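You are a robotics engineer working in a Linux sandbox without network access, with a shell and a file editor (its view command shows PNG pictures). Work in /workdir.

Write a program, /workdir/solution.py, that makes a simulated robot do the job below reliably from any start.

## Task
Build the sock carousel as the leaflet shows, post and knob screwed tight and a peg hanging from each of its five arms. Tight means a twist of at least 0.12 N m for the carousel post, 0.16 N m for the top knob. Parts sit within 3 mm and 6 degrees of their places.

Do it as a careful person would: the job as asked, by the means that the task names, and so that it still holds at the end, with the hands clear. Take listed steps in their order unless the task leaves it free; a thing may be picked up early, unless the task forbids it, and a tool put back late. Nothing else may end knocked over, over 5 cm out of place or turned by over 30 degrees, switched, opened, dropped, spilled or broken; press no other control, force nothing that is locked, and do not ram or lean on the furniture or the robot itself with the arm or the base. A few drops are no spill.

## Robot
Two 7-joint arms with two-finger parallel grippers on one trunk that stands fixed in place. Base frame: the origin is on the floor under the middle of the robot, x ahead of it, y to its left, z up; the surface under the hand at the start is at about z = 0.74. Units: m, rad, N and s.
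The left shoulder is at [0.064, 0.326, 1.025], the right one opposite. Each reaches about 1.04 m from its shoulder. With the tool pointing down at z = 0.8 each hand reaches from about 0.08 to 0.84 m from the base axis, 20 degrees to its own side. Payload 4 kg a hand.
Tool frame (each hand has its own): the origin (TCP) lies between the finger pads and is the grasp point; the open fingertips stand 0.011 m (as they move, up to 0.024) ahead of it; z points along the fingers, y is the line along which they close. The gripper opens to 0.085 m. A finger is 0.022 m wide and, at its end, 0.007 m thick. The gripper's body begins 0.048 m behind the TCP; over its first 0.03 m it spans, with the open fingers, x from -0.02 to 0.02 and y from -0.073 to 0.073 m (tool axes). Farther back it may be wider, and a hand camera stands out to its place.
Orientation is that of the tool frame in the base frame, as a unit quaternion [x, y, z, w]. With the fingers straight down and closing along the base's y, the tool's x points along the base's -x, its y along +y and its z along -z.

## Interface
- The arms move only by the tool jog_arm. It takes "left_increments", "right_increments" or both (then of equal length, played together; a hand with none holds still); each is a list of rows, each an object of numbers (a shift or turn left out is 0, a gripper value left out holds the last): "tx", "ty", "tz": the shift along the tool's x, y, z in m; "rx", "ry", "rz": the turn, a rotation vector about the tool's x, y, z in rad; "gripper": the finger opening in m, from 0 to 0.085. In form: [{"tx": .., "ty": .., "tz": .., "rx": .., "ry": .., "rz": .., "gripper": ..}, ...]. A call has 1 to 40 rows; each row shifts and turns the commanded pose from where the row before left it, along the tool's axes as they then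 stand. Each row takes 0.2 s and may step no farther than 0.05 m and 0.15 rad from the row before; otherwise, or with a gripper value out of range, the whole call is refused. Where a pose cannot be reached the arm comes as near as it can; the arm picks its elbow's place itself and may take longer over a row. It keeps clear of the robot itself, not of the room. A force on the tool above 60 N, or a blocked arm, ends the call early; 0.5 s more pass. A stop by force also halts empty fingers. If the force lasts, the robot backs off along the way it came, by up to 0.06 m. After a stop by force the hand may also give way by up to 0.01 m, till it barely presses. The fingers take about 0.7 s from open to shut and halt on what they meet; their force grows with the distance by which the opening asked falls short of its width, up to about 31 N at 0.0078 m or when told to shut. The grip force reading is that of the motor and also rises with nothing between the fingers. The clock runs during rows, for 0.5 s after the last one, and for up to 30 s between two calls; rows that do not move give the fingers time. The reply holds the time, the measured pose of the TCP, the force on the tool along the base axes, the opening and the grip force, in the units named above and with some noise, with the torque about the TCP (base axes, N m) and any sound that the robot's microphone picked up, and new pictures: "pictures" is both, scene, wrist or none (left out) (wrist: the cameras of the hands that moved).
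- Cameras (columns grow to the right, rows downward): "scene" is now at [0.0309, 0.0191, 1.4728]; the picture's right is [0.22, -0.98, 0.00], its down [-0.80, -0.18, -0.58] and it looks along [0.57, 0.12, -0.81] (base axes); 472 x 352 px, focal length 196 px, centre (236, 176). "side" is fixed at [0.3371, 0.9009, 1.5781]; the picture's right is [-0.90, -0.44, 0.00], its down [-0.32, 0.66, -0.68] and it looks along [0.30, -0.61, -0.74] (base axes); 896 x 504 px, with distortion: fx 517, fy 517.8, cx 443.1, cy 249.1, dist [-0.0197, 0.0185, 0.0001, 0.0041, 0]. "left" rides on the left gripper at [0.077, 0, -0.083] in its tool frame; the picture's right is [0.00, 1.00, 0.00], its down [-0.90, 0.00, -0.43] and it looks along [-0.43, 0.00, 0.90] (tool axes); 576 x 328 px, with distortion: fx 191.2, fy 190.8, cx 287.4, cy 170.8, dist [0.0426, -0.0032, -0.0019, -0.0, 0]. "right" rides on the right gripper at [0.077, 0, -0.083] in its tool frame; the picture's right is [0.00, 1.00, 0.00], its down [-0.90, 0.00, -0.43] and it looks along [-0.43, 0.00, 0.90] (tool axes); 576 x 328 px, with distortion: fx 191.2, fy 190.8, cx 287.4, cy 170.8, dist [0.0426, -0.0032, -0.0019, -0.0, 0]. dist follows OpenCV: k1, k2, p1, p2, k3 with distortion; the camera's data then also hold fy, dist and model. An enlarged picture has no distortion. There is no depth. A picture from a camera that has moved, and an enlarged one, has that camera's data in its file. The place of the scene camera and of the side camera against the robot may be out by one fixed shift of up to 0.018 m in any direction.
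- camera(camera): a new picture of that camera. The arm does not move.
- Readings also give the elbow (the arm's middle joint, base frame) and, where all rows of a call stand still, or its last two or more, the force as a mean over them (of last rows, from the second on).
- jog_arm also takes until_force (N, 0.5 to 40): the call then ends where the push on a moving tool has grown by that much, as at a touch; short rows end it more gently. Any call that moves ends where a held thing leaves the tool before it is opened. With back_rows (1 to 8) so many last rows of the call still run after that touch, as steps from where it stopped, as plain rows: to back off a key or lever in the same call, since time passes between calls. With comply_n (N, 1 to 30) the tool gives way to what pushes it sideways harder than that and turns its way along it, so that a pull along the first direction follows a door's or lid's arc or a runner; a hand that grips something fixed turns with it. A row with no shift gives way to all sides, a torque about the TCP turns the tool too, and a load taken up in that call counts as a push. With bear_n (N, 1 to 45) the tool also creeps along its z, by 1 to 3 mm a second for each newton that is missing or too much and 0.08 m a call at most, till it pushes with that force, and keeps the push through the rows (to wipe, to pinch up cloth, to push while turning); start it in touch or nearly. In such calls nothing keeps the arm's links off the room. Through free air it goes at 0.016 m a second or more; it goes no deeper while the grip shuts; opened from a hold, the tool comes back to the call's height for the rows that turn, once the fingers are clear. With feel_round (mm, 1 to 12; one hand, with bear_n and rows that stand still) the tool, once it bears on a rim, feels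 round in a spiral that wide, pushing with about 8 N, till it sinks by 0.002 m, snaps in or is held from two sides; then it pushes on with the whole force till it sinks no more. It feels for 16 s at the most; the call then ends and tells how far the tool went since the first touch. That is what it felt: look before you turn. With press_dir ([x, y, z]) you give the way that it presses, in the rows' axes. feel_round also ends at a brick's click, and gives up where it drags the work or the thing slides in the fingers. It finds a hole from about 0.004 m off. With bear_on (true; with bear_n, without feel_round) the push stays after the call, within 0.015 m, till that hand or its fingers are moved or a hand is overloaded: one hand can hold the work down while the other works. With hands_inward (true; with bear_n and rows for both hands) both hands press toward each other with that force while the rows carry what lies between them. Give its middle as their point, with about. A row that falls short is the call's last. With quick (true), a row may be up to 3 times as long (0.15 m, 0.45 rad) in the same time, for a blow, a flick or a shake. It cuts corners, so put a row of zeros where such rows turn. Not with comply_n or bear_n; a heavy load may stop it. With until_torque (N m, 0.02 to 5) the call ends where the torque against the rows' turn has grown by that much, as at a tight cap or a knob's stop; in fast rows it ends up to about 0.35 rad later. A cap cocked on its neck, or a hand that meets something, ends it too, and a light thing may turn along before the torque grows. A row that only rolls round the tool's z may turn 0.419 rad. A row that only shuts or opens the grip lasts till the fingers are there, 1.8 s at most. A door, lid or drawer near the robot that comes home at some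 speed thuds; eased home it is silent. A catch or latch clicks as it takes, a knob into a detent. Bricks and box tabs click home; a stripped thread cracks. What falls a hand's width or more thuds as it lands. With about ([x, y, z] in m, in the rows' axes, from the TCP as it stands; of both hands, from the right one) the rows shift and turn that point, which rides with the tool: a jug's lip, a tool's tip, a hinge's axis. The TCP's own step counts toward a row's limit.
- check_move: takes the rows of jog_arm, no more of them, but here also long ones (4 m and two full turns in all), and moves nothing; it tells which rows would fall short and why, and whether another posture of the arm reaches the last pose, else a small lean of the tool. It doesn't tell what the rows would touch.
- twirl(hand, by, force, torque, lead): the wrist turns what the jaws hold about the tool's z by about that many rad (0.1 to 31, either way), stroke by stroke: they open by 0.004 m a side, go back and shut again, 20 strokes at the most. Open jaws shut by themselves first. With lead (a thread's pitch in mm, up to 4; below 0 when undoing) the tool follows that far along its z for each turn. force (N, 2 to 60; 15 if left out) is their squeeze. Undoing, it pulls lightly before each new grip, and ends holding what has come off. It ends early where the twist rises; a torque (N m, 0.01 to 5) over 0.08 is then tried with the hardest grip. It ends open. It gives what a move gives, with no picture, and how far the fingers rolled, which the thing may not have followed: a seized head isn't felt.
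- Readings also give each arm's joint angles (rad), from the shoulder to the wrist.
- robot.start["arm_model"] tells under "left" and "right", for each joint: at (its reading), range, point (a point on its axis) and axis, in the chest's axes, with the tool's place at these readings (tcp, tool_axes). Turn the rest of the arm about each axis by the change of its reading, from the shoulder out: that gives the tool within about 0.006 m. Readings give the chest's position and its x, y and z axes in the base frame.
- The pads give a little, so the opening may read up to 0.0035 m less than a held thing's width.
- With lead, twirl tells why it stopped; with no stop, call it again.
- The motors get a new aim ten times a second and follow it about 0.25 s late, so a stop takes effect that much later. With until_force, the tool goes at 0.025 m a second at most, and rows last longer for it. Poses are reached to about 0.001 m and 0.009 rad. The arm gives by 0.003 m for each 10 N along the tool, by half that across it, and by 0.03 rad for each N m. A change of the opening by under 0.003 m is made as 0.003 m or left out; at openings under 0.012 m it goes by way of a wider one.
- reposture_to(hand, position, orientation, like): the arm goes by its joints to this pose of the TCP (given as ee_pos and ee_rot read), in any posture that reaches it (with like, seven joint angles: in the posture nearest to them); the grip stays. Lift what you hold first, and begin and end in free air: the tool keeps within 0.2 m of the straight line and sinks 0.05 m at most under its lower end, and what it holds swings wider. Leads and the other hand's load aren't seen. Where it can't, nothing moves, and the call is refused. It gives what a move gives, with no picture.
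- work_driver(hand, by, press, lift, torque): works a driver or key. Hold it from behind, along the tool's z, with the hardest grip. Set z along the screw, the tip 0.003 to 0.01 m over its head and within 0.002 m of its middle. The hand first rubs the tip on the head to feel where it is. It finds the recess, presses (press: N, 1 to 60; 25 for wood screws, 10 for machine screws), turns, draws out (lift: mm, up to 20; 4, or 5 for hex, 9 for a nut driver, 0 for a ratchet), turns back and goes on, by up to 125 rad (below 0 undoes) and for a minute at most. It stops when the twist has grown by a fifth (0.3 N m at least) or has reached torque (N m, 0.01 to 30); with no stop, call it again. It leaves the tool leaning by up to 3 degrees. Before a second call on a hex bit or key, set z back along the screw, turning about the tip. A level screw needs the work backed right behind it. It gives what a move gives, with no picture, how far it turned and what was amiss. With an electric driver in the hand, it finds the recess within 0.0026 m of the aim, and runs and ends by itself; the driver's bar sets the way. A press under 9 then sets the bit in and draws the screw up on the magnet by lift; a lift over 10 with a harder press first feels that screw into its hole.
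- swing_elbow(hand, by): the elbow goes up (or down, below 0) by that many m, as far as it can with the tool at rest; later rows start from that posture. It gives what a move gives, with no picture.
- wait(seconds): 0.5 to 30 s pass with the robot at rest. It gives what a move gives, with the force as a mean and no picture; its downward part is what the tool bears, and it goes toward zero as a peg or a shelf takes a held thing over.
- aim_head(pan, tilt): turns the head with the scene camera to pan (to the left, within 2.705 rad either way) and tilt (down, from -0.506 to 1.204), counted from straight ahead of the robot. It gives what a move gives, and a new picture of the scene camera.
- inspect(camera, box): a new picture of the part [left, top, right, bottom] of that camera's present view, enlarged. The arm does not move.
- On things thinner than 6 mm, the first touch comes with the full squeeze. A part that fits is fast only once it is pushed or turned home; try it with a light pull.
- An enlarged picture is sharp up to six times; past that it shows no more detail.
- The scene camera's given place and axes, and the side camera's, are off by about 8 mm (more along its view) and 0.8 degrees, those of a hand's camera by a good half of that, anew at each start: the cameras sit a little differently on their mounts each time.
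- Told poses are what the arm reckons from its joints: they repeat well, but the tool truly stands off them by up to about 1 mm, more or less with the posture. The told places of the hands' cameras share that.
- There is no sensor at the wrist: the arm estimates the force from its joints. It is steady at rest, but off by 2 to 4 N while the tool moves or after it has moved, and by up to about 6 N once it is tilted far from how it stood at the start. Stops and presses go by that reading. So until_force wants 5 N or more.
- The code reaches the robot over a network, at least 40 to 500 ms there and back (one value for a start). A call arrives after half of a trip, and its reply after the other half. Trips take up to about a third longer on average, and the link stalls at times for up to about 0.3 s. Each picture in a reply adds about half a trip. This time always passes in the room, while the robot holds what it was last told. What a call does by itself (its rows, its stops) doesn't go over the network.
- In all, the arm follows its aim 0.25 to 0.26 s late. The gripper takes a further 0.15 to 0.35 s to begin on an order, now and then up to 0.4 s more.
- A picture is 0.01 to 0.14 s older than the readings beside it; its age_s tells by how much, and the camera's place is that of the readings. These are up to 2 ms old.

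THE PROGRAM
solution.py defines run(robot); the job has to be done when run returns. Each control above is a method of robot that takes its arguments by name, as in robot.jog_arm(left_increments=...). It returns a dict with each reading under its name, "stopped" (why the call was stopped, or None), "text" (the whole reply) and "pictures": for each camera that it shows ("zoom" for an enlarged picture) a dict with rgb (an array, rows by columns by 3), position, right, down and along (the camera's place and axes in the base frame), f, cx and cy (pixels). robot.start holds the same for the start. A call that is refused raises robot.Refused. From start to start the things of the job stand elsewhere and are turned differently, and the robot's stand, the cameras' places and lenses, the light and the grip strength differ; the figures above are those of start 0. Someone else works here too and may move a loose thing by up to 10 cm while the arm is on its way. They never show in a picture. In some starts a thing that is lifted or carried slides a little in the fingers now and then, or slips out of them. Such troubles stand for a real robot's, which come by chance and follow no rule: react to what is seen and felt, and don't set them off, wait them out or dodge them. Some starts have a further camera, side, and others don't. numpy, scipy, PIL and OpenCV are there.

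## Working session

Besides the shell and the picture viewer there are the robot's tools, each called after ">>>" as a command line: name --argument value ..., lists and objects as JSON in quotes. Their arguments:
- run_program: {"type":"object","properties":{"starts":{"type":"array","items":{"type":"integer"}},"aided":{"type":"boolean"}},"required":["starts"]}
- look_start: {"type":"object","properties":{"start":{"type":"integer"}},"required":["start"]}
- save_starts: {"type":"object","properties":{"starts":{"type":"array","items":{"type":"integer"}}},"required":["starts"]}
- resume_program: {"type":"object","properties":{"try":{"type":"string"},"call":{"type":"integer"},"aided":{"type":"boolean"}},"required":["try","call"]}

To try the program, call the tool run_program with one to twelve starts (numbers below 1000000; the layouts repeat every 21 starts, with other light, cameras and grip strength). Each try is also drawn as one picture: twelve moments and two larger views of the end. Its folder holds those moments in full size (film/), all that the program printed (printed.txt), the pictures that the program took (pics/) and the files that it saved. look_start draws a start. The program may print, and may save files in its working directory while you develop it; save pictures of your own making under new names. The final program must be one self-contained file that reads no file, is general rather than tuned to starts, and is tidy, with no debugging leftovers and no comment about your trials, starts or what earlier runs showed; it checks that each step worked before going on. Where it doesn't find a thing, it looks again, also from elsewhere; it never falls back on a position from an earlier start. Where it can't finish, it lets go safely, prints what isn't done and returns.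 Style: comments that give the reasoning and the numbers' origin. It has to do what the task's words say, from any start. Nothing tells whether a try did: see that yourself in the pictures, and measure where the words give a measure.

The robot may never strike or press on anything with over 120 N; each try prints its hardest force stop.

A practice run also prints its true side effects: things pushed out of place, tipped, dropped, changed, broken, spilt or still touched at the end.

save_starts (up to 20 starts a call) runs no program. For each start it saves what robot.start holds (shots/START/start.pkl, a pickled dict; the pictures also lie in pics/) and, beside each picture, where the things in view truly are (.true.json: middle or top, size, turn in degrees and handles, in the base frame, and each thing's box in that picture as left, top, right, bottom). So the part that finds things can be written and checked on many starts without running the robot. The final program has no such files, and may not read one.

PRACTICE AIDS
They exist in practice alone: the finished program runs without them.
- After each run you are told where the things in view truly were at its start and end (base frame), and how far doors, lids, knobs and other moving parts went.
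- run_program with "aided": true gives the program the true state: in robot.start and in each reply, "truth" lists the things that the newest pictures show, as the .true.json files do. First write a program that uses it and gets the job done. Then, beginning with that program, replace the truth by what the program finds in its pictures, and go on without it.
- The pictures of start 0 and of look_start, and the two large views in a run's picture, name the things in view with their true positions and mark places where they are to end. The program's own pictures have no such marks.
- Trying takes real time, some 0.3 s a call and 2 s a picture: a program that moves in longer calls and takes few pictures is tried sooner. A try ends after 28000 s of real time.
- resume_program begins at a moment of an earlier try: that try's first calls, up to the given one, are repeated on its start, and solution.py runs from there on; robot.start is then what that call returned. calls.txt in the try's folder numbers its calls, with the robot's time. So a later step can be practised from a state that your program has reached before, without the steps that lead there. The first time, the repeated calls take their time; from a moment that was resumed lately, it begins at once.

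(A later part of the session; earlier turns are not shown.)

```bash
cd /workdir && cat src/60_planning.py src/70_looking.py src/80_handling.py
```

```text
# ---------------------------------------------------------------- planning
# A move takes one thing in one grasp from where it lies to a seat. All grasps and seats are first
# ranked by what the arms can reach with ease; only the best are then checked against the obstacles.

ROOM = 30 * MM  # a gap that is as good as any wider one
LOOK_BACK, LIFT, RETREAT = 0.1, 0.08, 0.06  # before a grasp, after it, and after letting go
HOVER = 4 * MM  # above the first touch, for an arm and a camera that are good to about a millimetre each
OVERLAPS = np.array([14, 11, 8, 6, 4.5, 3]) * MM  # how far the fingertips reach past the pinched point
MAX_TILT = np.radians(62)  # beyond this the gripper's body meets the table before its fingers do

Move = namedtuple("Move", "hand thing grasp width opening way_out seat cost again")


class Seat:
    """Where a part is to go: its place on a host (or on the table), and how deep it enters from above."""

    def __init__(self, host, place, depth=0.0, cost=0.0, rest=None):
        self.host, self.place, self.depth, self.cost, self.rest = host, place, depth, cost, rest

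    @property
    def pose(self):
        return self.host.pose @ self.place if self.host else self.place


@functools.cache
def grasps(kind):
    """Every pinch with every way in, 10 degrees apart: points, tool axes, widths and costs, in the part's frame."""
    found = []
    for pinch in kind.pinches:
        first = -UP if abs(pinch.across[2]) < 0.5 else np.array([1.0, 0, 0])
        for z in turn(np.outer(np.radians(np.arange(0, 360, 10)), pinch.across)) @ first:
            axes = np.column_stack([np.cross(pinch.across, z), pinch.across, z])
            # The end that goes in first should point to the camera's side of the fingers.
            blind = (kind.nose - pinch.point) @ axes[:, 0] < -8 * MM
            found.append((pinch.point, axes, pinch.width, pinch.cost + 0.4 * blind))
    return [np.array(column) for column in zip(*found)]


def behind_camera(R):
    """The level direction away from the camera's side, in which a held part moves out of its view."""
    return -unit(np.cross(R[..., 1], -UP))


class Planner:
    def __init__(self, world, hands):
        self.world, self.hands = world, hands

    @staticmethod
    def gap(shape, pose, points):
        """The least distance of a shape from these points, up to ROOM."""
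        local = pose.inv()(points)
        near = ((local > shape.hull.min(axis=0) - ROOM) & (local < shape.hull.max(axis=0) + ROOM)).all(axis=1)
        return shape.distance(local[near]).min(initial=ROOM)

    @staticmethod
    def bodies(pose, opening, load=None):
        """The shapes that go with a tool pose, each with its own pose."""
        return [(gripper_shapes(round(opening / MM))[1], pose)] + ([(load.shape, pose @ load.pose)] if load else [])

    def height(self, pose, opening, load=None):
        return min(where(shape.hull)[:, 2].min() for shape, where in self.bodies(pose, opening, load)) - TABLE

    def clearance(self, pose, opening, points, load=None):
        return min(self.height(pose, opening, load),
                   *[self.gap(shape, where, points) for shape, where in self.bodies(pose, opening, load)])

    @staticmethod
    def forearm_clear(hand, joints, points):
        elbow, wrist = hand.chain.forward(joints)[1][[3, 5]]
        tall = points[points[:, 2] > min(elbow[2], wrist[2]) - 0.08]
        share = np.clip((tall - elbow) @ (wrist - elbow) / np.sum((wrist - elbow) ** 2), 0, 1)
        # The links are 46 mm in radius; the elbow's place is only roughly known beforehand.
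        return (np.linalg.norm(elbow + np.outer(share, wrist - elbow) - tall, axis=1) > 0.075).all()

    def road_clear(self, hand, start, end, points):
        """Whether the arm can go from posture to posture with all joints turning evenly."""
        road = np.linspace(start, end, int(np.abs(end - start).max() / 0.04) + 3)
        tools = [hand.chain.forward(joints)[0] for joints in road]
        ends = [(tool.p, self.clearance(tool, hand.opening, points, hand.load)) for tool in (tools[0], tools[-1])]
        # Things may have been moved since they were seen, so the road also stays above the tallest of them.
        floor = min(0.08, *[self.height(tool, hand.opening, hand.load) for tool in (tools[0], tools[-1])]) - 0.01
        for joints, tool in zip(road[1:], tools[1:]):
            needed = min(0.02, *[0.6 * gap + 0.15 * np.linalg.norm(tool.p - p) for p, gap in ends])
            if (self.height(tool, hand.opening, hand.load) < floor or not self.forearm_clear(hand, joints, points)
                    or self.clearance(tool, hand.opening, points, hand.load) < needed):
                return False
        return True

    def road(self, hand, *run):
        """The stops on a free way to the first of these poses, in a posture from which the others can follow."""
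        goal = (run[0], hand.chain.solve(*run))
        if goal[1] is None:
            raise Trouble(f"the {hand.name} arm cannot reach that far")

        def raised(pose):
            # Straight up if the arm reaches, else drawn in toward the shoulder as well.
            inward = unit((hand.chain.shoulder - pose.p) * [1, 1, 0])
            options = [pose.shifted(max(1.07 - pose.p[2], 0.05) * UP + pull * inward) for pull in (0, 0.06, 0.12)]
            return next(([(p, q)] for p in options for q in [hand.chain.solve(p)] if q is not None), [])

        up, down, home = raised(hand.pose), raised(run[0]), [(hand.home, hand.chain.solve(hand.home))]
        points = self.world.obstacles()
        clear = functools.cache(lambda a, b: self.road_clear(hand, np.array(a), np.array(b), points))
        for via in ([], down, up, up + down, home, up + home, home + down, up + home + down):
            postures = [tuple(hand.joints)] + [tuple(joints) for _, joints in via + [goal]]
            if all(map(clear, postures, postures[1:])):
                return via + [goal]
        raise Trouble(f"there is no free way for the {hand.name} arm")

    def way_out(self, thing):
        """The shifts that free a lying thing: straight up, or first out from under something."""
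        points = self.world.obstacles([thing])
        # It may touch its neighbours as it lies, and a measured gap may be off by a millimetre or two.
        least = min(self.gap(thing.shape, thing.pose, points), 2 * MM) - 1.5 * MM
        lift = LIFT + max(thing.skin[:, 2].min() - TABLE, 0.05 * (thing.rest == "in the rack"))
        ways = [[lift * UP]] + [[6 * MM * UP, 6 * MM * UP + side, lift * UP + side] for far in (0.02, 0.04, 0.07, 0.1)
                                for side in far * turn(np.outer(np.arange(12) * np.pi / 6, UP))[:, :, 0]]
        for way in ways:
            shifts = np.vstack([np.linspace(a, b, int(np.linalg.norm(b - a) / (6 * MM)) + 2)
                                for a, b in zip([0 * UP] + way, way)])
            if all(self.gap(thing.shape, thing.pose.shifted(shift), points) > least for shift in shifts):
                return way
        return None

    def opening_at(self, thing, grasp, width, way_out, margin):
        """How wide the fingers can be as they go in for this grasp; None if there is no room for it."""
        pose, others = thing.pose @ grasp, self.world.obstacles([thing])
        if self.height(pose, width) < 1.5 * MM or any(self.gap(*self.bodies(pose.shifted(shift), width)[0], others)
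                                                      < margin for shift in [0 * UP, 0.3 * way_out[0], *way_out]):
            return None
        points = np.vstack([others, thing.skin])
        for spare in (22 * MM, 12 * MM):
            opening = min(width + spare, 0.085)
            if all(self.gap(*self.bodies(backed(pose, back), opening)[0], points) > margin + 0.08 * back
                   for back in np.linspace(0, LOOK_BACK, 4)):
                return opening
        return None

    def fits_seat(self, seat, grasp, width, points):
        """Whether the hand can lower a part into its seat, open, and draw back."""
        pose = seat.pose @ grasp
        steps = [(pose, width), (pose.shifted((seat.depth + HOVER) * UP), width)] + [
            (backed(pose, back), width + 10 * MM) for back in np.linspace(0, RETREAT, 3)]
        return all(self.clearance(where, opening, points) > 1.5 * MM for where, opening in steps)

    def best_move(self, thing, seats, upright=False, margin=2.5 * MM):
        """The easiest move of a thing to one of these seats; with upright, the tool ends along the seat's axis."""
        way_out = self.way_out(thing)
        if way_out is None:
            return None
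        points, axes, widths, costs = grasps(thing.kind)
        ahead = fingertip(widths)

        def tools(pose):
            R = pose.R @ axes
            return pose(points) - (ahead - 8 * MM)[:, None] * R[..., 2], R, np.arccos(np.clip(-R[:, 2, 2], -1, 1))

        p, R, tilt = tools(thing.pose)
        seat_p, seat_R, seat_tilt = map(np.array, zip(*[tools(seat.pose) for seat in seats]))
        # The fingers close along the table, or they would have to get under the thing.
        s, g = np.nonzero((seat_tilt < (0.02 if upright else MAX_TILT)) & (tilt < MAX_TILT) & (np.abs(R[:, 2, 1]) < 0.2))
        if not len(s):
            return None
        seat_p, seat_R = seat_p[s, g], seat_R[s, g]
        entry = seat_p + np.outer(np.take([seat.depth for seat in seats], s) + HOVER, UP)
        pick_run = np.stack([p - LOOK_BACK * R[..., 2], p, p + way_out[-1]], axis=1)
        seat_run = np.stack([entry + 0.03 * (UP + behind_camera(seat_R)), entry + 0.015 * UP, seat_p,
                             seat_p - 0.5 * RETREAT * seat_R[..., 2]], axis=1)
        plain = costs[g] + 0.8 * (tilt[g] ** 2 + seat_tilt[s, g] ** 2) + np.take([seat.cost for seat in seats], s)
        ranks = []
        for hand in self.hands:
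            # A hand that is already there, and turned the right way, is preferred.
            way = (0.3 * np.minimum(np.linalg.norm(pick_run[:, 0] - hand.pose.p, axis=1) / 0.1, 1)
                   + 0.1 * np.linalg.norm(R - hand.pose.R, axis=(1, 2)))
            ranks.append(plain + (way + hand.chain.ease(pick_run, np.repeat(R[:, None], 3, axis=1))[0])[g]
                         + hand.chain.ease(seat_run, np.repeat(seat_R[:, None], 4, axis=1))[0])
        ranks = np.array(ranks)

        def grasp(index, overlap):
            return Pose(points[index] - (ahead[index] - overlap) * axes[index, :, 2], axes[index])

        opening_at = functools.cache(
            lambda index, overlap: self.opening_at(thing, grasp(index, overlap), widths[index], way_out, margin))
        others, best = self.world.obstacles([thing]), None
        for h, k in zip(*np.unravel_index(np.argsort(ranks, axis=None)[:1500], ranks.shape)):
            hand, seat = self.hands[h], seats[s[k]]
            for overlap in OVERLAPS:
                cost = ranks[h, k] + 0.5 * (OVERLAPS[-1] / overlap) ** 2
                if np.isinf(cost) or best and cost > best.cost - 0.02:
                    break
                held = grasp(g[k], overlap)
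                if opening_at(g[k], overlap) and self.fits_seat(seat, held, widths[g[k]], others):
                    postures = [hand.chain.solve(pose @ held) for pose in (thing.pose, seat.pose)]
                    if all(q is not None and self.forearm_clear(hand, q, others) for q in postures):
                        best = Move(hand, thing, held, widths[g[k]], opening_at(g[k], overlap), way_out, seat, cost,
                                    lambda seen: self.best_move(seen, seats, upright, margin))
                    break
        return best

    def free_seats(self, thing, rest, near):
        """Places on the table with room round them, the nearest first."""
        tree = KDTree(self.world.obstacles([thing])[:, :2])
        spots = np.array(list(itertools.product(np.arange(0.36, 0.7, 0.03), np.arange(-0.36, 0.37, 0.03))))
        room = np.minimum(tree.query(spots)[0], 0.09)
        for spot in spots[np.argsort(np.linalg.norm(spots - near, axis=1) - 3 * room)]:
            placed = [Thing.lying(thing.kind, rest, spot, yaw) for yaw in np.radians(np.arange(0, 360, 30))]
            seats = [Seat(None, t.pose, rest=rest) for t in placed if tree.query(t.skin[::3, :2])[0].min() > ROOM]
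            if seats:
                yield seats

    def outlook(self, hand, seat):
        """A pose near a seat from which the camera sees its mouth past the fingers and what they hold."""
        entry = (seat.pose @ hand.load.pose.inv()).shifted((seat.depth + HOVER) * UP)
        mouth = circle_marks(seat.pose(hand.load.kind.nose) + seat.depth * UP, 14 * MM)[0]
        points, back, side = self.world.obstacles(), behind_camera(entry.R), entry.R[:, 1]
        options = []
        for up, behind, aside in itertools.product((0.015, 0.03, 0.05), (0, 0.015, 0.03, 0.05), (0, 0.03, -0.03)):
            pose = entry.shifted(up * UP + behind * back + aside * side)
            eye = pose(hand.lens.p)
            hidden = np.any([shape.hides(where.inv()(mouth), where.inv()(eye), 2 * MM) for shape, where in (
                (gripper_shapes(round(hand.opening / MM))[0], pose), (hand.load.shape, pose @ hand.load.pose))], axis=0)
            options.append((hidden.mean() + 3 * pose.gap(entry)[0], pose))
        for _, pose in sorted(options, key=lambda option: option[0]):
            if (self.clearance(pose, hand.opening, points, hand.load) > 12 * MM
                    and hand.chain.solve(pose, entry) is not None):
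                return pose, entry
        raise Trouble(f"the {hand.name} hand cannot get over the seat")

# ---------------------------------------------------------------- moving about and looking

# Tool x, tool z and outward tilt of three views that overlap and cover one side of the table.
SURVEY = ((0.47, 1.12, 0.0), (0.55, 1.12, 0.25), (0.62, 1.14, 0.5))
# Views for calibration: the target's place in the tool frame, the tool's roll, and its tilt. Pure rolls
# at two distances give the tool's axis in the picture; the others give scale and turn about that axis.
CALIBRATION = [((0, 0, 0.19), -1.7, 0), ((0, 0, 0.085), -1.7, 0), ((0, 0, 0.085), 0, 0), ((0, 0, 0.085), 1.7, 0),
               ((0, 0, 0.19), 1.7, 0), ((0, 0, 0.19), 0, 0), ((0.03, 0.07, 0.1), 0, 0), ((0.03, -0.07, 0.1), 0, 0),
               ((0.02, 0, 0.11), 0, 0.4), ((0.05, 0, 0.11), 0, -0.3)]


class Explorer:
    """Takes the hands about, and keeps the world up to date with their cameras."""

    def __init__(self, robot):
        self.robot, self.world = robot, World()
        self.hands = [Hand(robot, name) for name in ("left", "right")]
        self.planner = Planner(self.world, self.hands)

    def travel(self, hand, *run):
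        for pose, joints in self.planner.road(hand, *run):
            hand.repose(pose, joints)

    def park(self, hand):
        if hand.pose.gap(hand.home)[0] > 0.02:
            self.travel(hand, hand.home)

    def work_with(self, hand):
        for other in self.hands:
            if other is not hand:
                self.park(other)

    def survey_views(self, shift=0.0):
        views = []
        for hand in self.hands:
            self.work_with(hand)
            for x, z, tilt in SURVEY:
                self.travel(hand, Pose([x, (0.27 + shift) * hand.chain.side, z], tool_facing(0, tilt)))
                # The part of the picture that the fingers leave free.
                views.append(hand.zoom(np.tile(hand.frame_size, 2) * [0.195, 0, 0.805, 0.61]))
        return views

    def get_bearings(self):
        """Finds the leaflet and the foot, calibrates the cameras, and then finds all the rest."""
        for hand in self.hands:
            hand.repose(hand.home, hand.chain.solve(hand.home))
        views = self.survey_views()
        self.world.take_stock(views, ("wood", "teal", "orange"))
        for hand in reversed(self.hands):
            self.calibrate(hand)
        self.world = self.planner.world = World()
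        self.world.take_stock(views)

    def calibration_poses(self, hand, target):
        outward, points = heading(target.middle - hand.chain.shoulder), self.world.obstacles()
        poses = [Pose(target.middle - R @ place, R) for place, roll, tilt in CALIBRATION
                 for R in [tool_facing(outward + roll, tilt, outward)]]
        return [pose for pose in poses if hand.chain.solve(pose) is not None
                and self.planner.clearance(pose, hand.opening, points) > 0.02]

    def calibrate(self, hand):
        """Finds how a camera truly sits on its hand, from views of one small part from many sides."""
        self.work_with(hand)
        handy = hand.chain.shoulder * [1, 0.5, 1] + [0.45, 0, 0]
        targets = [(t, self.calibration_poses(hand, t)) for t in self.world.loose
                   if t.kind in (HUB, DISC, KNOB, PEG) and t.rest != "in the rack"]
        targets.sort(key=lambda entry: 0.15 * (entry[0].kind in (KNOB, PEG)) - 0.1 * len(entry[1]) - 0.3 * entry[0].score
                     + np.linalg.norm((entry[0].middle - handy)[:2]))
        for target, poses in targets[:3]:
            sightings, pose, misses = [], target.pose, np.zeros(0)
            for where in poses:
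                self.travel(hand, where)
                doubt = 8 if len(sightings) > 2 else 20
                view = hand.photo(pose(target.shape.middle), target.shape.radius + doubt * MM)
                seen = search(view, target.shape, pose, (doubt, doubt, 6, 1, 1, 8 * (target.kind in (HUB, PEG))))
                if seen.support > 0.45:
                    sightings.append((view.tool, view.camera.pose.inv()(seen.pose(target.shape.middle))))
                    hand.lens, middle, misses = fit_lens(hand.mount, sightings, target.middle)
                    pose = seen.pose.shifted(middle - seen.pose(target.shape.middle))
            if np.count_nonzero(misses < 1 * MM) >= 7:
                return
            hand.lens = hand.mount
        raise Trouble(f"the {hand.name} camera could not be calibrated")

# ---------------------------------------------------------------- handling

TOUCH = 7.0  # N; the force reading wanders by up to 4 N while the tool moves


class Handler(Explorer):
    """Picks things up and puts them in their seats, looking again before each contact."""

    def approach(self, move):
        """Brings the hand before its thing and looks; gives the move as it has to be made now."""
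        for _ in range(4):
            hand, thing = move.hand, move.thing
            pose = thing.pose @ move.grasp
            self.work_with(hand)
            hand.set_fingers(move.opening)
            self.travel(hand, backed(pose, LOOK_BACK), pose, pose.shifted(move.way_out[-1]))
            self.world.observe(hand.photo(thing.middle, thing.shape.radius + 0.035))
            seen = [t for t in self.world.lying(thing.kind)
                    if t.score > 0.3 and np.linalg.norm(t.middle - thing.middle) < 0.04]
            if not seen:
                self.world.forget(thing)
                raise Trouble(f"the {thing.kind.name} is not where it was")
            move = move.again(min(seen, key=lambda t: np.linalg.norm(t.middle - thing.middle)))
            if not move:
                raise Trouble(f"the {thing.kind.name} cannot be taken as it lies now")
            distance, angle = hand.pose.gap(backed(move.thing.pose @ move.grasp, LOOK_BACK))
            if move.hand is hand and distance < 0.04 and angle < 0.4:
                return move
        raise Trouble(f"the {thing.kind.name} looks different from every side")

    def pick(self, move):
        hand, thing = move.hand, move.thing
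        pose = thing.pose @ move.grasp
        if abs(hand.opening - move.opening) > 2 * MM:
            hand.set_fingers(move.opening)
        if hand.pose.gap(backed(pose, LOOK_BACK))[0] > 8 * MM or hand.pose.gap(pose)[1] > 0.1:
            hand.repose(backed(pose, LOOK_BACK))
        hand.repose(backed(pose, 0.035))
        stopped = hand.jog(pose, step=5 * MM, until_force=10)["stopped"]
        if not stopped and hand.pose.gap(pose)[0] < 3 * MM:
            hand.set_fingers(0)
        if not hand.grips(move.width):
            hand.set_fingers(move.opening)
            hand.jog(backed(hand.pose, LOOK_BACK))
            raise Trouble(f"the fingers did not get round the {thing.kind.name}")
        self.world.forget(thing)
        hand.load, hand.load_width = Thing(thing.kind, move.grasp.inv()), move.width
        hand.jog(*[pose.shifted(shift) for shift in move.way_out], step=0.012)
        hand.check_load()

    def measure_load(self, hand):
        """Finds how a part sits in the fingers: it may have slid or swung between them."""
        held = hand.held
        view = hand.photo(held.middle, 0.8 * held.shape.radius + 8 * MM)
        firm = fit([view], held.shape, held.pose, (1, 1, 1, 0.7, 1.5, 1), hand.pose.R, 1.5 * MM)
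        slid = search(view, held.shape, held.pose, (9, 1, 9, 1, 16, 2), hand.pose.R)
        seen = slid if slid.support > firm.support + 0.06 else firm
        hand.load.pose = view.tool.inv() @ seen.pose
        return seen

    def measure_host(self, hand, seat):
        """Finds the part that is to take the held one, in the same camera and from nearly the same place."""
        host = seat.host
        view = hand.photo(seat.pose(hand.load.kind.nose) + seat.depth * UP, 0.035)
        hiders = [hand.held] + [t for t in self.world.built if t is not host]
        seen = search(view, host.shape, host.pose, (4, 4, 1, 0.1, 0.1, 6 * (host.kind in (HUB, ARM))), hiders=hiders)
        host.pose = seen.pose
        return seen

    def lower(self, hand, seat):
        """Lowers the held part toward its seat until it touches; gives how far above the seat it stopped."""
        goal = seat.pose @ hand.load.pose.inv()
        entry = goal.shifted((seat.depth + HOVER) * UP)
        hand.jog(entry.shifted(max(hand.pose.p[2] - entry.p[2], 0) * UP))
        hand.repose(entry)
        hand.jog(goal.shifted(-1.5 * MM * UP), step=2 * MM, until_force=TOUCH)
        return hand.pose.p[2] - goal.p[2]

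    def feel(self, hand, seat, radius=3, force=9):
        """Feels round for the opening under the held part; gives how far above the seat it ended."""
        hand.play([{"tz": 0.0}] * 3, bear_n=force, feel_round=radius, press_dir=(-hand.pose.R[2]).tolist())
        return (hand.held.pose.p - seat.pose.p)[2]

    def release(self, hand, retreat=RETREAT):
        hand.set_fingers(hand.load_width + 10 * MM)
        thing, hand.load = hand.held, None
        hand.jog(backed(hand.pose, retreat), step=0.01)
        return thing

    def present(self, hand, seat):
        self.travel(hand, *self.planner.outlook(hand, seat))
        hand.check_load()
        self.measure_load(hand)
        if seat.host:
            self.measure_host(hand, seat)
```

```bash
cd /workdir && cat mk.py devhook.py dev.py tools.py; cat ex/r1.py; cat ex/q6.py; cat ex/t3.py; ls runs runs/010_start2 ex
```

```text
import sys,glob,base64
src=''.join(open(f).read() for f in sorted(glob.glob('/workdir/src/*.py')))
if len(sys.argv)>1:
    src+=open('/workdir/devhook.py').read()
    for f in sys.argv[1:]:
        if f.endswith('.pkl'): src+='RESUME = %r\n'%base64.b64encode(open(f,'rb').read())
        elif f!='-': src+=open(f).read()
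open('/workdir/solution.py','w').write(src)
compile(src,'s','exec')

# ======== development hooks
import sys, pickle, time, traceback, base64
np.set_printoptions(precision=2, suppress=True, linewidth=200)
LOG = open("log.txt", "w")
CLOCK = [0.0, 0]
def log(*a):
    print("[%6.1f #%d]" % tuple(CLOCK), *a, file=LOG, flush=True)
def _P(p): return (p.p, p.R)
KINDS = {k.name: k for k in list(globals().values()) if isinstance(k, Kind) and k is not HEM}
def dump_things(ts): return [(t.kind.name, _P(t.pose), t.rest, t.score) for t in ts]
def load_things(ds): return [Thing(KINDS[n], Pose(*p), r, s) for n, p, r, s in ds]
JOB = []; TRUTH = []; LAST = {}
def snapshot():
    j = JOB[0]; w = j.world
    return dict(stand=dump_things(w.stand), loose=dump_things(w.loose), built=dump_things(w.built), tumbled=[k.name for k in w.tumbled], extra={k: v for k, v in vars(j).items() if isinstance(v, (bool, int, float, str, set))},
                hands={h.name: dict(lens=_P(h.lens), mount=_P(h.mount), width=h.load_width, load=dump_things([h.load] if h.load else [])) for h in j.hands})
_read = Hand.read
def read(self, reply):
    CLOCK[0] = reply["time_s"]; self.reply = reply
    return _read(self, reply)
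Hand.read = read
_init = Explorer.__init__
class Counting:
    def __init__(s, r): LAST.update(r.start); s._r = r; s.start = r.start; s.Refused = r.Refused
    def __getattr__(s, n):
        f = getattr(s._r, n)
        def g(**k):
            rep = f(**k); CLOCK[1] += 1; CLOCK[0] = rep.get("time_s", CLOCK[0])
            LAST.update(rep)
            if "truth" in rep: TRUTH[:] = rep["truth"]
            h = k.get("hand") or k.get("camera") or ("left" if "left_increments" in k else "right")
            if n != "inspect" and h in ("left", "right"):
                o = {a: b for a, b in k.items() if not a.endswith("increments") and a not in ("hand", "orientation", "like", "position")}
                e = "" if n != "reposture_to" else (np.array(rep[h + "_ee_pos"]) - k["position"]) * 1e3
                extra = [l for l in rep["text"].split("\n") if not l.startswith(("left_", "right_", "time_s", "chest", "head pan"))]
                log("  ", n[:4], h[0], o, rep[h + "_ee_pos"], e, "F", rep[h + "_wrist_force"], "Tz", rep[h + "_wrist_torque"][2], "w", rep[h + "_width"], " | ".join(extra)[:400])
            return rep
        return g
RESUME = None
def init(self, robot):
    r = Counting(robot)
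    if RESUME:
        d = pickle.loads(base64.b64decode(RESUME)); CLOCK[1] = d["call"]
        for p in d["pictures"].values(): p["rgb"] = np.zeros((328, 576, 3))
        r.start = {**d["readings"], **robot.start, "arm_model": d["arm_model"], "pictures": d["pictures"], "chest position": d["readings"]["chest position"], "chest axes": d["readings"]["chest axes"]}
    _init(self, r); JOB[:] = [self]
    if RESUME:
        st = d["state"]; w = self.world
        w.stand, w.loose, w.built = [load_things(st[k]) for k in ("stand", "loose", "built")]; w.tumbled = {KINDS[n] for n in st["tumbled"]}
        for h in self.hands:
            x = st["hands"][h.name]; h.lens, h.mount = Pose(*x["lens"]), Pose(*x["mount"]); h.load = (load_things(x["load"]) or [None])[0]; h.load_width = x.get("width", 0)
        for k, v in st.get("extra", {}).items(): setattr(self, k, v)
def checkpoint(tag=""):
    j = JOB[0]; s = j.robot.start
    log("CHECKPOINT", tag)
    pickle.dump(dict(call=CLOCK[1], state=snapshot(), arm_model=s["arm_model"], readings={k: v for k, v in LAST.items() if k not in ("pictures", "truth", "arm_model")},
                     pictures={n: {k: (np.asarray(v).tolist()) for k, v in s["pictures"][n].items() if k != "rgb"} for n in ("left", "right")}), open("c%04d.pkl" % CLOCK[1], "wb"))
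Explorer.__init__ = init
_view = View.__init__
def view_init(self, picture, hand):
    _view(self, picture, hand); self.n = CLOCK[1]
    pic = {k: v for k, v in picture.items() if k != "rgb"}
    pickle.dump(dict(pic=pic, png=cv2.imencode(".png", picture["rgb"])[1], hand=hand.name, pose=_P(hand.pose), opening=hand.opening,
                     state=snapshot(), truth=list(TRUTH)), open("v%04d.pkl" % CLOCK[1], "wb"))
View.__init__ = view_init
_search = search
def search(view, shape, pose, spread, *a, **k):
    r = _search(view, shape, pose, spread, *a, **k)
    if sys._getframe(1).f_code.co_name == "measure": return r
    name = next((n for n, kk in KINDS.items() if kk.shape is shape), "?")
    log("search", "v%d" % view.n, name, "moved", (r.pose(shape.middle) - pose(shape.middle)) * 1e3, np.degrees(Rotation.from_matrix(r.pose.R @ pose.R.T).as_rotvec()), "support %.2f/%d" % (r.support, r.count))
    return r
_fit_lens = fit_lens
def fit_lens(mount, sightings, guess):
    r = _fit_lens(mount, sightings, guess); d = mount.inv() @ r[0]
    if len(sightings) > 6: log("lens", (r[0].p - mount.p) * 1e3, Rotation.from_matrix(d.R).as_rotvec() * 1e3, "point", r[1] * 1e3, "miss", r[2] * 1e3)
    return r
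_fit = fit
def fit(views, shape, pose, spread, *a, **k):
    r = _fit(views, shape, pose, spread, *a, **k)
    if sys._getframe(1).f_code.co_name not in ("search", "find_leaflet"):
        name = next((n for n, kk in KINDS.items() if kk.shape is shape), "?")
        log("fit   ", "v%d" % views[0].n, name, "moved", (r.pose(shape.middle) - pose(shape.middle)) * 1e3, np.degrees(Rotation.from_matrix(r.pose.R @ pose.R.T).as_rotvec()), "support %.2f/%d" % (r.support, r.count))
    return r
def describe(m):
    a, b = m.thing.pose @ m.grasp, m.seat.pose @ m.grasp
    return "%s %s(%s %.2f) at %s grasp %s tilt %.0f/%.0f open %.0f way %d -> %s %s cost %.2f" % (m.hand.name, m.thing.kind.name, m.thing.rest, m.thing.score, m.thing.middle * 1e3, m.grasp.p * 1e3,
        np.degrees(np.arccos(-a.R[2, 2])), np.degrees(np.arccos(min(1, -b.R[2, 2]))), m.opening * 1e3, len(m.way_out), m.seat.rest or "seat", m.seat.pose.p * 1e3, m.cost)
_pick = Handler.pick
def pick(self, move):
    log("PICK", describe(move)); return _pick(self, move)
Handler.pick = pick
_tinit = Trouble.__init__
def tinit(self, *a):
    log("TROUBLE", *a); _tinit(self, *a)
Trouble.__init__ = tinit
from tools import *
import time,sys
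exec(''.join(open(f).read() for f in sorted(glob.glob('/workdir/src/*.py'))))
np.set_printoptions(precision=2,suppress=True,linewidth=200)
KINDS = {k.name: k for k in list(globals().values()) if isinstance(k, Kind) and k is not HEM}
def load_things(ds): return [Thing(KINDS[n], Pose(*p), r, s) for n, p, r, s in ds]
class FH: pass
def world_of(st):
    w=World();w.stand,w.loose,w.built=[load_things(st[k]) for k in('stand','loose','built')];w.tumbled={KINDS[n] for n in st['tumbled']};return w
def last_state(run):
    f=f'{run}/end.pkl'
    return pickle.load(open(f,'rb')) if os.path.exists(f) else pickle.load(open(sorted(glob.glob(run+'/v*.pkl'))[-1],'rb'))['state']
def getview(f,final=True):
    d=pickle.load(open(f,'rb'));h=FH();h.name=d['hand'];h.pose=Pose(*d['pose']);h.opening=d['opening']
    st=(last_state(os.path.dirname(f)) if final else d['state'])['hands'][h.name];h.mount=Pose(*st['mount']);h.lens=Pose(*st['lens'])
    ld=load_things(d['state']['hands'][h.name]['load']);h.load=ld[0] if ld else None
    pic=dict(d['pic'],rgb=cv2.imdecode(d['png'],1));v=View(pic,h);v.rgb=pic['rgb'];v.world=world_of(d['state']);v.truth=d['truth'];v.pic=pic;v.state=d['state'];return v
def V(run,n):
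    if not os.path.exists(run): run='runs/'+run
    return getview(f'{run}/v{n:04d}.pkl')
def overlay(v,things,s=1.5,hiders=(),colours=None):
    im=cv2.resize(v.rgb,None,fx=s,fy=s,interpolation=cv2.INTER_CUBIC);c=v.camera
    for k,t in enumerate(things):
        P,T=v.edges(t.shape,t.pose,[h for h in hiders if h is not t])
        for u in (c.project(t.pose(P))+0.5)*s-0.5: cv2.circle(im,tuple(np.round(u*8).astype(int).tolist()),6,colours[k] if colours else (255,0,255),-1,cv2.LINE_AA,3)
    return im
import pickle, json, numpy as np, cv2, glob, os
from PIL import Image
def load(s): return pickle.load(open(f'/workdir/shots/{s}/start.pkl','rb'))
def truth(s):
    out=[]
    for f in sorted(glob.glob(f'/workdir/shots/{s}/pics/*.true.json')):
        for t in json.load(open(f))['things']:
            if not any(o['name']==t['name'] and o['centre']==t['centre'] for o in out): out.append(t)
    return out
def sheet(ims,out,cols=3,w=None):
    ims=[np.array(Image.open(i).convert('RGB')) if isinstance(i,str) else i for i in ims]
    if w: ims=[cv2.resize(i,(w,int(i.shape[0]*w/i.shape[1])),interpolation=cv2.INTER_AREA if w<i.shape[1] else cv2.INTER_CUBIC) for i in ims]
    H=max(i.shape[0] for i in ims);W=max(i.shape[1] for i in ims)
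    rows=(len(ims)+cols-1)//cols
    S=np.zeros((rows*H,cols*W,3),np.uint8)
    for k,i in enumerate(ims): S[k//cols*H:k//cols*H+i.shape[0],k%cols*W:k%cols*W+i.shape[1]]=i
    Image.fromarray(S).save(out)
def run(robot):
    e=Explorer(robot)
    try: e.get_bearings()
    except Exception as x: log(traceback.format_exc()); print(x)
    pickle.dump(snapshot(),open('end.pkl','wb'))
from ex.t3 import *
class R: pass
def job(run):
    s=int(run.split('start')[1]);r=R();r.start=load(s%21);j=Handler(r);w=World();w.take_stock(survey(run));j.world=j.planner.world=w
    for h in j.hands: h.pose=h.home;h.joints=h.chain.solve(h.home)
    return j
def describe(m):
    if not m: return None
    a, b = m.thing.pose @ m.grasp, m.seat.pose @ m.grasp
    return "%s %s(%s) at %s grasp %s tilt %.0f/%.0f open %.0f way %d -> %s cost %.2f" % (m.hand.name, m.thing.kind.name, m.thing.rest, m.thing.middle * 1e3//1, m.grasp.p * 1e3//1,
        np.degrees(np.arccos(-a.R[2, 2])), np.degrees(np.arccos(min(1, -b.R[2, 2]))), m.opening * 1e3, len(m.way_out), m.seat.rest or "seat", m.cost)
def turns(host,z,depth,x=0): return [Seat(host,Pose([x,0,z],about_z(a)),depth) for a in np.radians(np.arange(0,360,30))]
if __name__=='__main__':
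    j=job(sys.argv[1]);w=j.world;P=j.planner;foot=w.built[0]
    def show(t,seats,**k):
        t0=time.time();m=P.best_move(t,seats,**k);print('%.1fs'%(time.time()-t0),t.kind.name,describe(m));w.forget(t);n=Thing(t.kind,(m.seat if m else seats[0]).pose);w.built.append(n);return n,m
    post,_=show(w.lying(POST)[0],turns(foot,.0285,.0135))
    hub,_=show(w.lying(HUB)[0],turns(post,.125,.059))
    free=[Seat(hub,Pose(R=about_z(k*FIFTH))@Pose([.018,0,.025]),.018) for k in range(5)];arms=[]
    for t in w.lying(ARM):
        n,m=show(t,free);free.remove(m.seat if m else free[0]);arms.append(n)
    show(w.lying(DISC)[0],turns(post,.162,.022))
    show(w.lying(KNOB)[0],turns(post,.172,.012),upright=True)
    for t in w.lying(PEG):
        n,m=show(t,[s for a in arms for s in turns(a,.012,.056,.098)]);arms.remove(m.seat.host if m else arms[0])
from dev import *
NM={'iron foot':FOOT,'carousel hub':HUB,'carousel arm':ARM,'hanging peg':PEG,'locking disc':DISC,'carousel post':POST,'top knob':KNOB,'peg rack':RACK,'arm rest':RAILS}
def compare(w,s):
    out=[];left=list(w.loose+w.built)
    for t in truth(s%21):
        k=NM[t['name']];c=[(np.linalg.norm((o.middle-t['centre'])[:2]),o) for o in left if o.kind is k]
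        d,o=min(c,key=lambda a:a[0]) if c else (9,None)
        if d>0.02: out.append(f'MISS {k.name} {t["centre"]}')
        else:
            left.remove(o)
            if d>0.004 or o.score<0.45 or abs(o.middle[2]-t['centre'][2])>0.004: out.append(f'{k.name} d={d*1e3:.0f} dz={(o.middle[2]-t["centre"][2])*1e3:.0f} s={o.score:.2f} {o.rest}')
    return out+[f'EXTRA {o.kind.name} {o.middle} {o.score:.2f}' for o in left if o.kind not in FIXTURES]+[' '.join(f'{o.kind.name}:{o.score:.2f}' for o in w.loose+w.built if o.kind in FIXTURES+(POST,FOOT))]
def survey(run): return [getview(f) for f in sorted(glob.glob(run+'/v*.pkl'))[:6]]
if __name__=='__main__':
  for run in sys.argv[2:]:
    s=int(run.split('start')[1]);vs=survey(run);t0=time.time()
    if sys.argv[1]=='old': w=world_of(last_state(run))
    else: w=World();w.take_stock(vs)
    print(s,len(w.stand),'%.0f s'%(time.time()-t0),compare(w,s),flush=True)
    sheet([overlay(v,w.things(),1) for v in vs],f'v/s{s}.png',cols=3)
ex:
base.py
cal0.py
cal1.py
cal2.py
col.py
dims.py
dims2.py
dls.py
e1.py
e2.py
e3.py
e4.py
e5.py
fit0.py
g1.py
g2.py
kin.py
kin0.py
q1.py
q2.py
q3.py
q4.py
q5.py
q6.py
r1.py
t1.py
t2.py
t3.py
util.py

runs:
003_start0
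004_start0
005_start2
006_start2
007_start0
007_start1
007_start10
007_start11
007_start2
007_start3
007_start4
007_start5
007_start6
007_start7
007_start8
007_start9
008_start2
009_start2
010_start0
010_start1
010_start10
010_start11
010_start2
010_start3
010_start4
010_start5
010_start6

runs/010_start2:
calls.txt
end.pkl
film
film.png
log.txt
pics
printed.txt
solution.py
v0004.pkl
v0006.pkl
v0008.pkl
v0011.pkl
v0013.pkl
v0015.pkl
v0017.pkl
v0019.pkl
v0021.pkl
v0023.pkl
v0025.pkl
v0027.pkl
v0029.pkl
v0031.pkl
v0034.pkl
v0037.pkl
v0040.pkl
v0042.pkl
v0044.pkl
v0046.pkl
v0048.pkl
v0050.pkl
v0052.pkl
v0054.pkl
v0057.pkl
v0060.pkl
```

View /workdir/start0/pics/000_side.png

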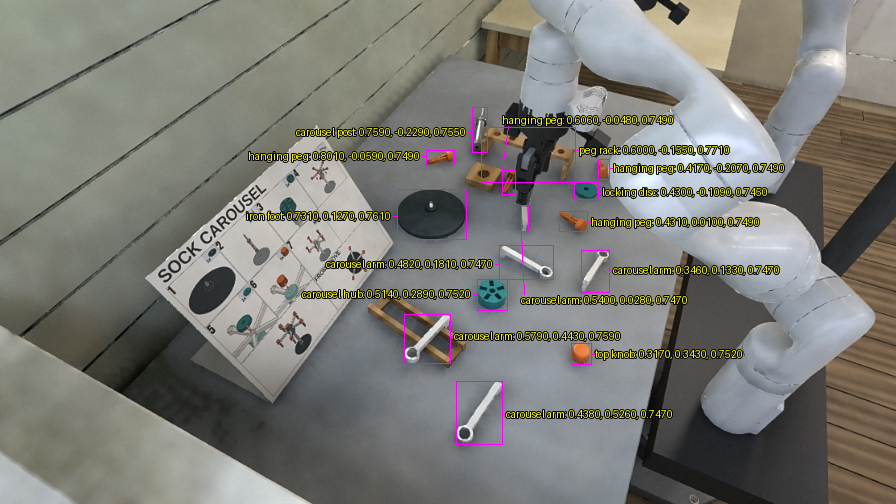

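View /workdir/shots/2/pics/000_scene.png

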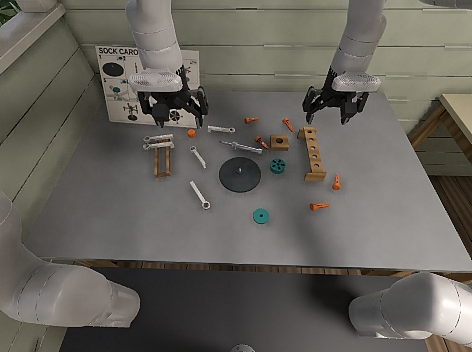

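>>> run_program --starts '[2]' --aided true

```text
start 2: the program ran to its end; ended at 234 s after 75 calls; force stops 0; side effects: sd post is still touched; picture: runs/011_start2/film.png
truly, at the start (base frame, m): iron foot middle [0.511, 0.019, 0.761], turned 92.0 degrees; carousel hub middle [0.546, -0.124, 0.752], turned 118.0 degrees; carousel arm middle [0.588, 0.189, 0.747], turned 33.0 degrees; hanging peg middle [0.665, -0.07, 0.749], turned 133.0 degrees; carousel arm middle [0.736, 0.106, 0.747], turned -89.0 degrees; hanging peg middle [0.774, -0.189, 0.749], turned 117.0 degrees; carousel arm middle [0.411, 0.161, 0.747], turned -144.0 degrees; hanging peg middle [0.807, -0.029, 0.749], turned -154.0 degrees; carousel arm middle [0.628, 0.353, 0.759], turned 102.0 degrees; hanging peg middle [0.485, -0.338, 0.749], turned -110.0 degrees; carousel arm middle [0.668, 0.361, 0.759], turned 102.0 degrees; hanging peg middle [0.382, -0.261, 0.749], turned -167.0 degrees; locking disc middle [0.34, -0.056, 0.745], turned -7.0 degrees; carousel post middle [0.64, 0.022, 0.755], turned -107.0 degrees; top knob middle [0.712, 0.233, 0.752], turned -179.0 degrees; peg rack middle [0.6, -0.255, 0.771], turned -90.0 degrees
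truly, at the end (base frame, m): iron foot middle [0.511, 0.019, 0.761], turned 92.0 degrees; carousel hub middle [0.546, -0.124, 0.752], turned 118.0 degrees; carousel arm middle [0.588, 0.189, 0.747], turned 33.0 degrees; hanging peg middle [0.665, -0.07, 0.749], turned 133.0 degrees; carousel arm middle [0.736, 0.106, 0.747], turned -89.0 degrees; hanging peg middle [0.774, -0.189, 0.749], turned 117.0 degrees; carousel arm middle [0.411, 0.161, 0.747], turned -144.0 degrees; hanging peg middle [0.807, -0.029, 0.749], turned -154.0 degrees; carousel arm middle [0.628, 0.353, 0.759], turned 102.0 degrees; hanging peg middle [0.485, -0.338, 0.749], turned -110.0 degrees; carousel arm middle [0.668, 0.361, 0.759], turned 102.0 degrees; hanging peg middle [0.382, -0.261, 0.749], turned -167.0 degrees; locking disc middle [0.34, -0.056, 0.745], turned -7.0 degrees; carousel post middle [0.511, 0.02, 0.874], turned 91.0 degrees; top knob middle [0.712, 0.233, 0.752], turned -179.0 degrees; holder block middle [0.67, -0.14, 0.751], turned -90.0 degrees
```

```bash
cd /workdir; cat /tmp/q8.txt; sed -n '/CHECKPOINT bearings/,$p' runs/011_start2/log.txt | cut -c1-330; ls runs/011_start2 | tr '\n' ' '
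```

```text
runs/010_start0 ['rails:0.84 rack:0.77 holder:0.75 post:0.77 foot:0.82'] right post(lying) at [ 759. -227.  754.] grasp [-13.   0.  75.] tilt 1/90 open 42 way 1 -> seat cost 3.22
runs/010_start1 ['arm d=11 dz=-9 s=0.66 upright', 'rails:0.85 rack:0.74 holder:0.77 post:0.60 foot:0.61'] right post(lying) at [785. -19. 754.] grasp [-14.   0.  86.] tilt 39/50 open 42 way 1 -> seat cost 1.50
runs/010_start3 ['rails:0.74 rack:0.76 holder:0.81 post:0.82 foot:0.64'] left post(lying) at [701. 121. 755.] grasp [-13.   0.  85.] tilt 39/50 open 42 way 1 -> seat cost 1.58
runs/010_start4 ['rails:0.79 rack:0.76 holder:0.76 post:0.71 foot:0.79'] None
runs/010_start5 ['foot d=0 dz=0 s=0.44 upright', 'post d=6 dz=-1 s=0.55 lying', 'rails:0.73 rack:0.78 holder:0.83 post:0.55 foot:0.44'] right post(lying) at [ 600. -160.  754.] grasp [-14.   0.  86.] tilt 39/49 open 42 way 3 -> seat cost 1.55
runs/010_start6 ['rails:0.71 holder:0.74 rack:0.74 post:0.77 foot:0.71'] left post(lying) at [702. 125. 754.] grasp [-16.   0.  64.] tilt 9/80 open 42 way 1 -> seat cost 2.89
runs/010_start10 ['foot d=2 dz=0 s=0.43 upright', 'post d=6 dz=-1 s=0.75 lying', 'rails:0.76 rack:0.76 holder:0.79 post:0.75 foot:0.43'] right post(lying) at [646. -95. 754.] grasp [-14.   0.  86.] tilt 39/50 open 32 way 1 -> seat cost 1.53
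runs/010_start11 ['rails:0.78 holder:0.77 rack:0.75 post:0.83 foot:0.78'] right post(lying) at [795. -28. 754.] grasp [-14.   0.  82.] tilt 29/60 open 42 way 1 -> seat cost 1.57
[ 162.0 #60] CHECKPOINT bearings
[ 162.0 #60] left post(lying 0.73) at [640.23  21.24 754.29] grasp [-13.7   0.   86.5] tilt 39/49 open 42 way 1 -> seat [512.07  19.43 768.29] cost 1.57
[ 194.2 #61]    jog_ l {} [0.3367, -0.0436, 0.8645]  F [-0.2, -0.1, 1.2] Tz -0.03 w 0.0425 left joints allow a turn about the tool's z of: [3.84, -3.84]
[ 200.5 #62]    repo l {} [0.6573, 0.0758, 1.0695] [-0.31 -0.29 -0.5 ] F [-1.2, -2.1, 0.5] Tz 0.08 w 0.0425 
[ 203.0 #63]    repo l {} [0.6574, 0.0767, 0.8451] [-0.21  0.61 -0.3 ] F [1.8, -1.0, 1.9] Tz -0.05 w 0.0425 
[ 203.0 #64] CHECKPOINT approached
[ 203.0 #64] PICK left post(lying 0.80) at [638.73  20.32 754.35] grasp [-13.7   0.   86.5] tilt 39/49 open 42 way 1 -> seat [512.07  19.43 768.29] cost 1.10
[ 208.4 #65]    repo l {} [0.6437, 0.0355, 0.7952] [ 0.04 -0.01 -0.09] F [0.3, -1.0, 2.4] Tz 0.07 w 0.0425 
[ 210.9 #66]    jog_ l {'until_force': 10} [0.6377, 0.0146, 0.7679]  F [0.6, -1.0, 2.1] Tz 0.07 w 0.0425 left joints allow a turn about the tool's z of: [1.745, -5.236]
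[ 213.1 #67]    jog_ l {} [0.6377, 0.0148, 0.7678]  F [0.5, -1.0, 2.3] Tz 0.04 w 0.0199 left joints allow a turn about the tool's z of: [1.745, -5.236]
[ 215.6 #68]    jog_ l {} [0.6365, 0.0143, 0.8482]  F [0.7, -0.3, -0.5] Tz 0.07 w 0.0199 left joints allow a turn about the tool's z of: [1.745, -5.061]
[ 215.6 #68] CHECKPOINT picked
[ 227.5 #69]    repo l {} [0.5114, 0.0177, 0.8873] [-0.57  0.36 -0.1 ] F [1.9, 0.6, -0.9] Tz -0.12 w 0.0199 
[ 227.5 #70] fit    v70 post moved [-0.38 -0.02 -0.13] [ 0.1  -0.19 -0.06] support 0.75/160
[ 227.5 #70] search v70 post moved [-0.54 -0.88 -1.99] [-1.03 -0.39  0.57] support 0.75/167
[ 227.5 #71] search v71 foot moved [-3.08 -0.04  0.79] [-0.13 -0.04  0.  ] support 0.60/159
[ 227.5 #71] truth [('carousel post', [0.513, 0.005, 0.893], None)]
[ 227.5 #71] truth [('iron foot', [0.511, 0.019, 0.761], None)]
[ 227.5 #71] held [511.24   3.91 892.53] foot [509.    19.46 761.58]
[ 227.5 #71] CHECKPOINT presented
[ 230.5 #72]    jog_ l {} [0.5097, 0.0322, 0.8875]  F [0.0, 0.8, -1.6] Tz 0.09 w 0.0199 left joints allow a turn about the tool's z of: [5.76, -2.269]
[ 231.7 #73]    repo l {} [0.5087, 0.0327, 0.8737] [-0.32  0.19  0.43] F [0.4, 0.3, -3.1] Tz 0.11 w 0.0199 
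[ 233.7 #74]    jog_ l {'until_force': 7.0} [0.5092, 0.0324, 0.868]  F [1.1, 0.5, 0.5] Tz 0.06 w 0.0199 left joints allow a turn about the tool's z of: [5.76, -2.269] | stopped in row 6 (left hand): the force on the tool changed by as much as was asked; the commanded pose now lies on the row's line, as far along as the tool got
[ 233.7 #74] above 12.227296838587254
[ 233.7 #74] CHECKPOINT lowered
[ 233.7 #75] truth [('carousel post', [0.511, 0.02, 0.874], None)]
c0060.pkl c0064.pkl c0068.pkl c0071.pkl c0074.pkl calls.txt end.pkl film film.png log.txt pics printed.txt solution.py v0004.pkl v0006.pkl v0008.pkl v0011.pkl v0013.pkl v0015.pkl v0017.pkl v0019.pkl v0021.pkl v0023.pkl v0025.pkl v0027.pkl v0029.pkl v0031.pkl v0034.pkl v0037.pkl v0040.pkl v0042.pkl v0044.pkl v0046.pkl v0048.pkl v0050.pkl v0052.pkl v0054.pkl v0057.pkl v0060.pkl v0064.pkl v0070.pkl v0071.pkl v0075.pkl 
```

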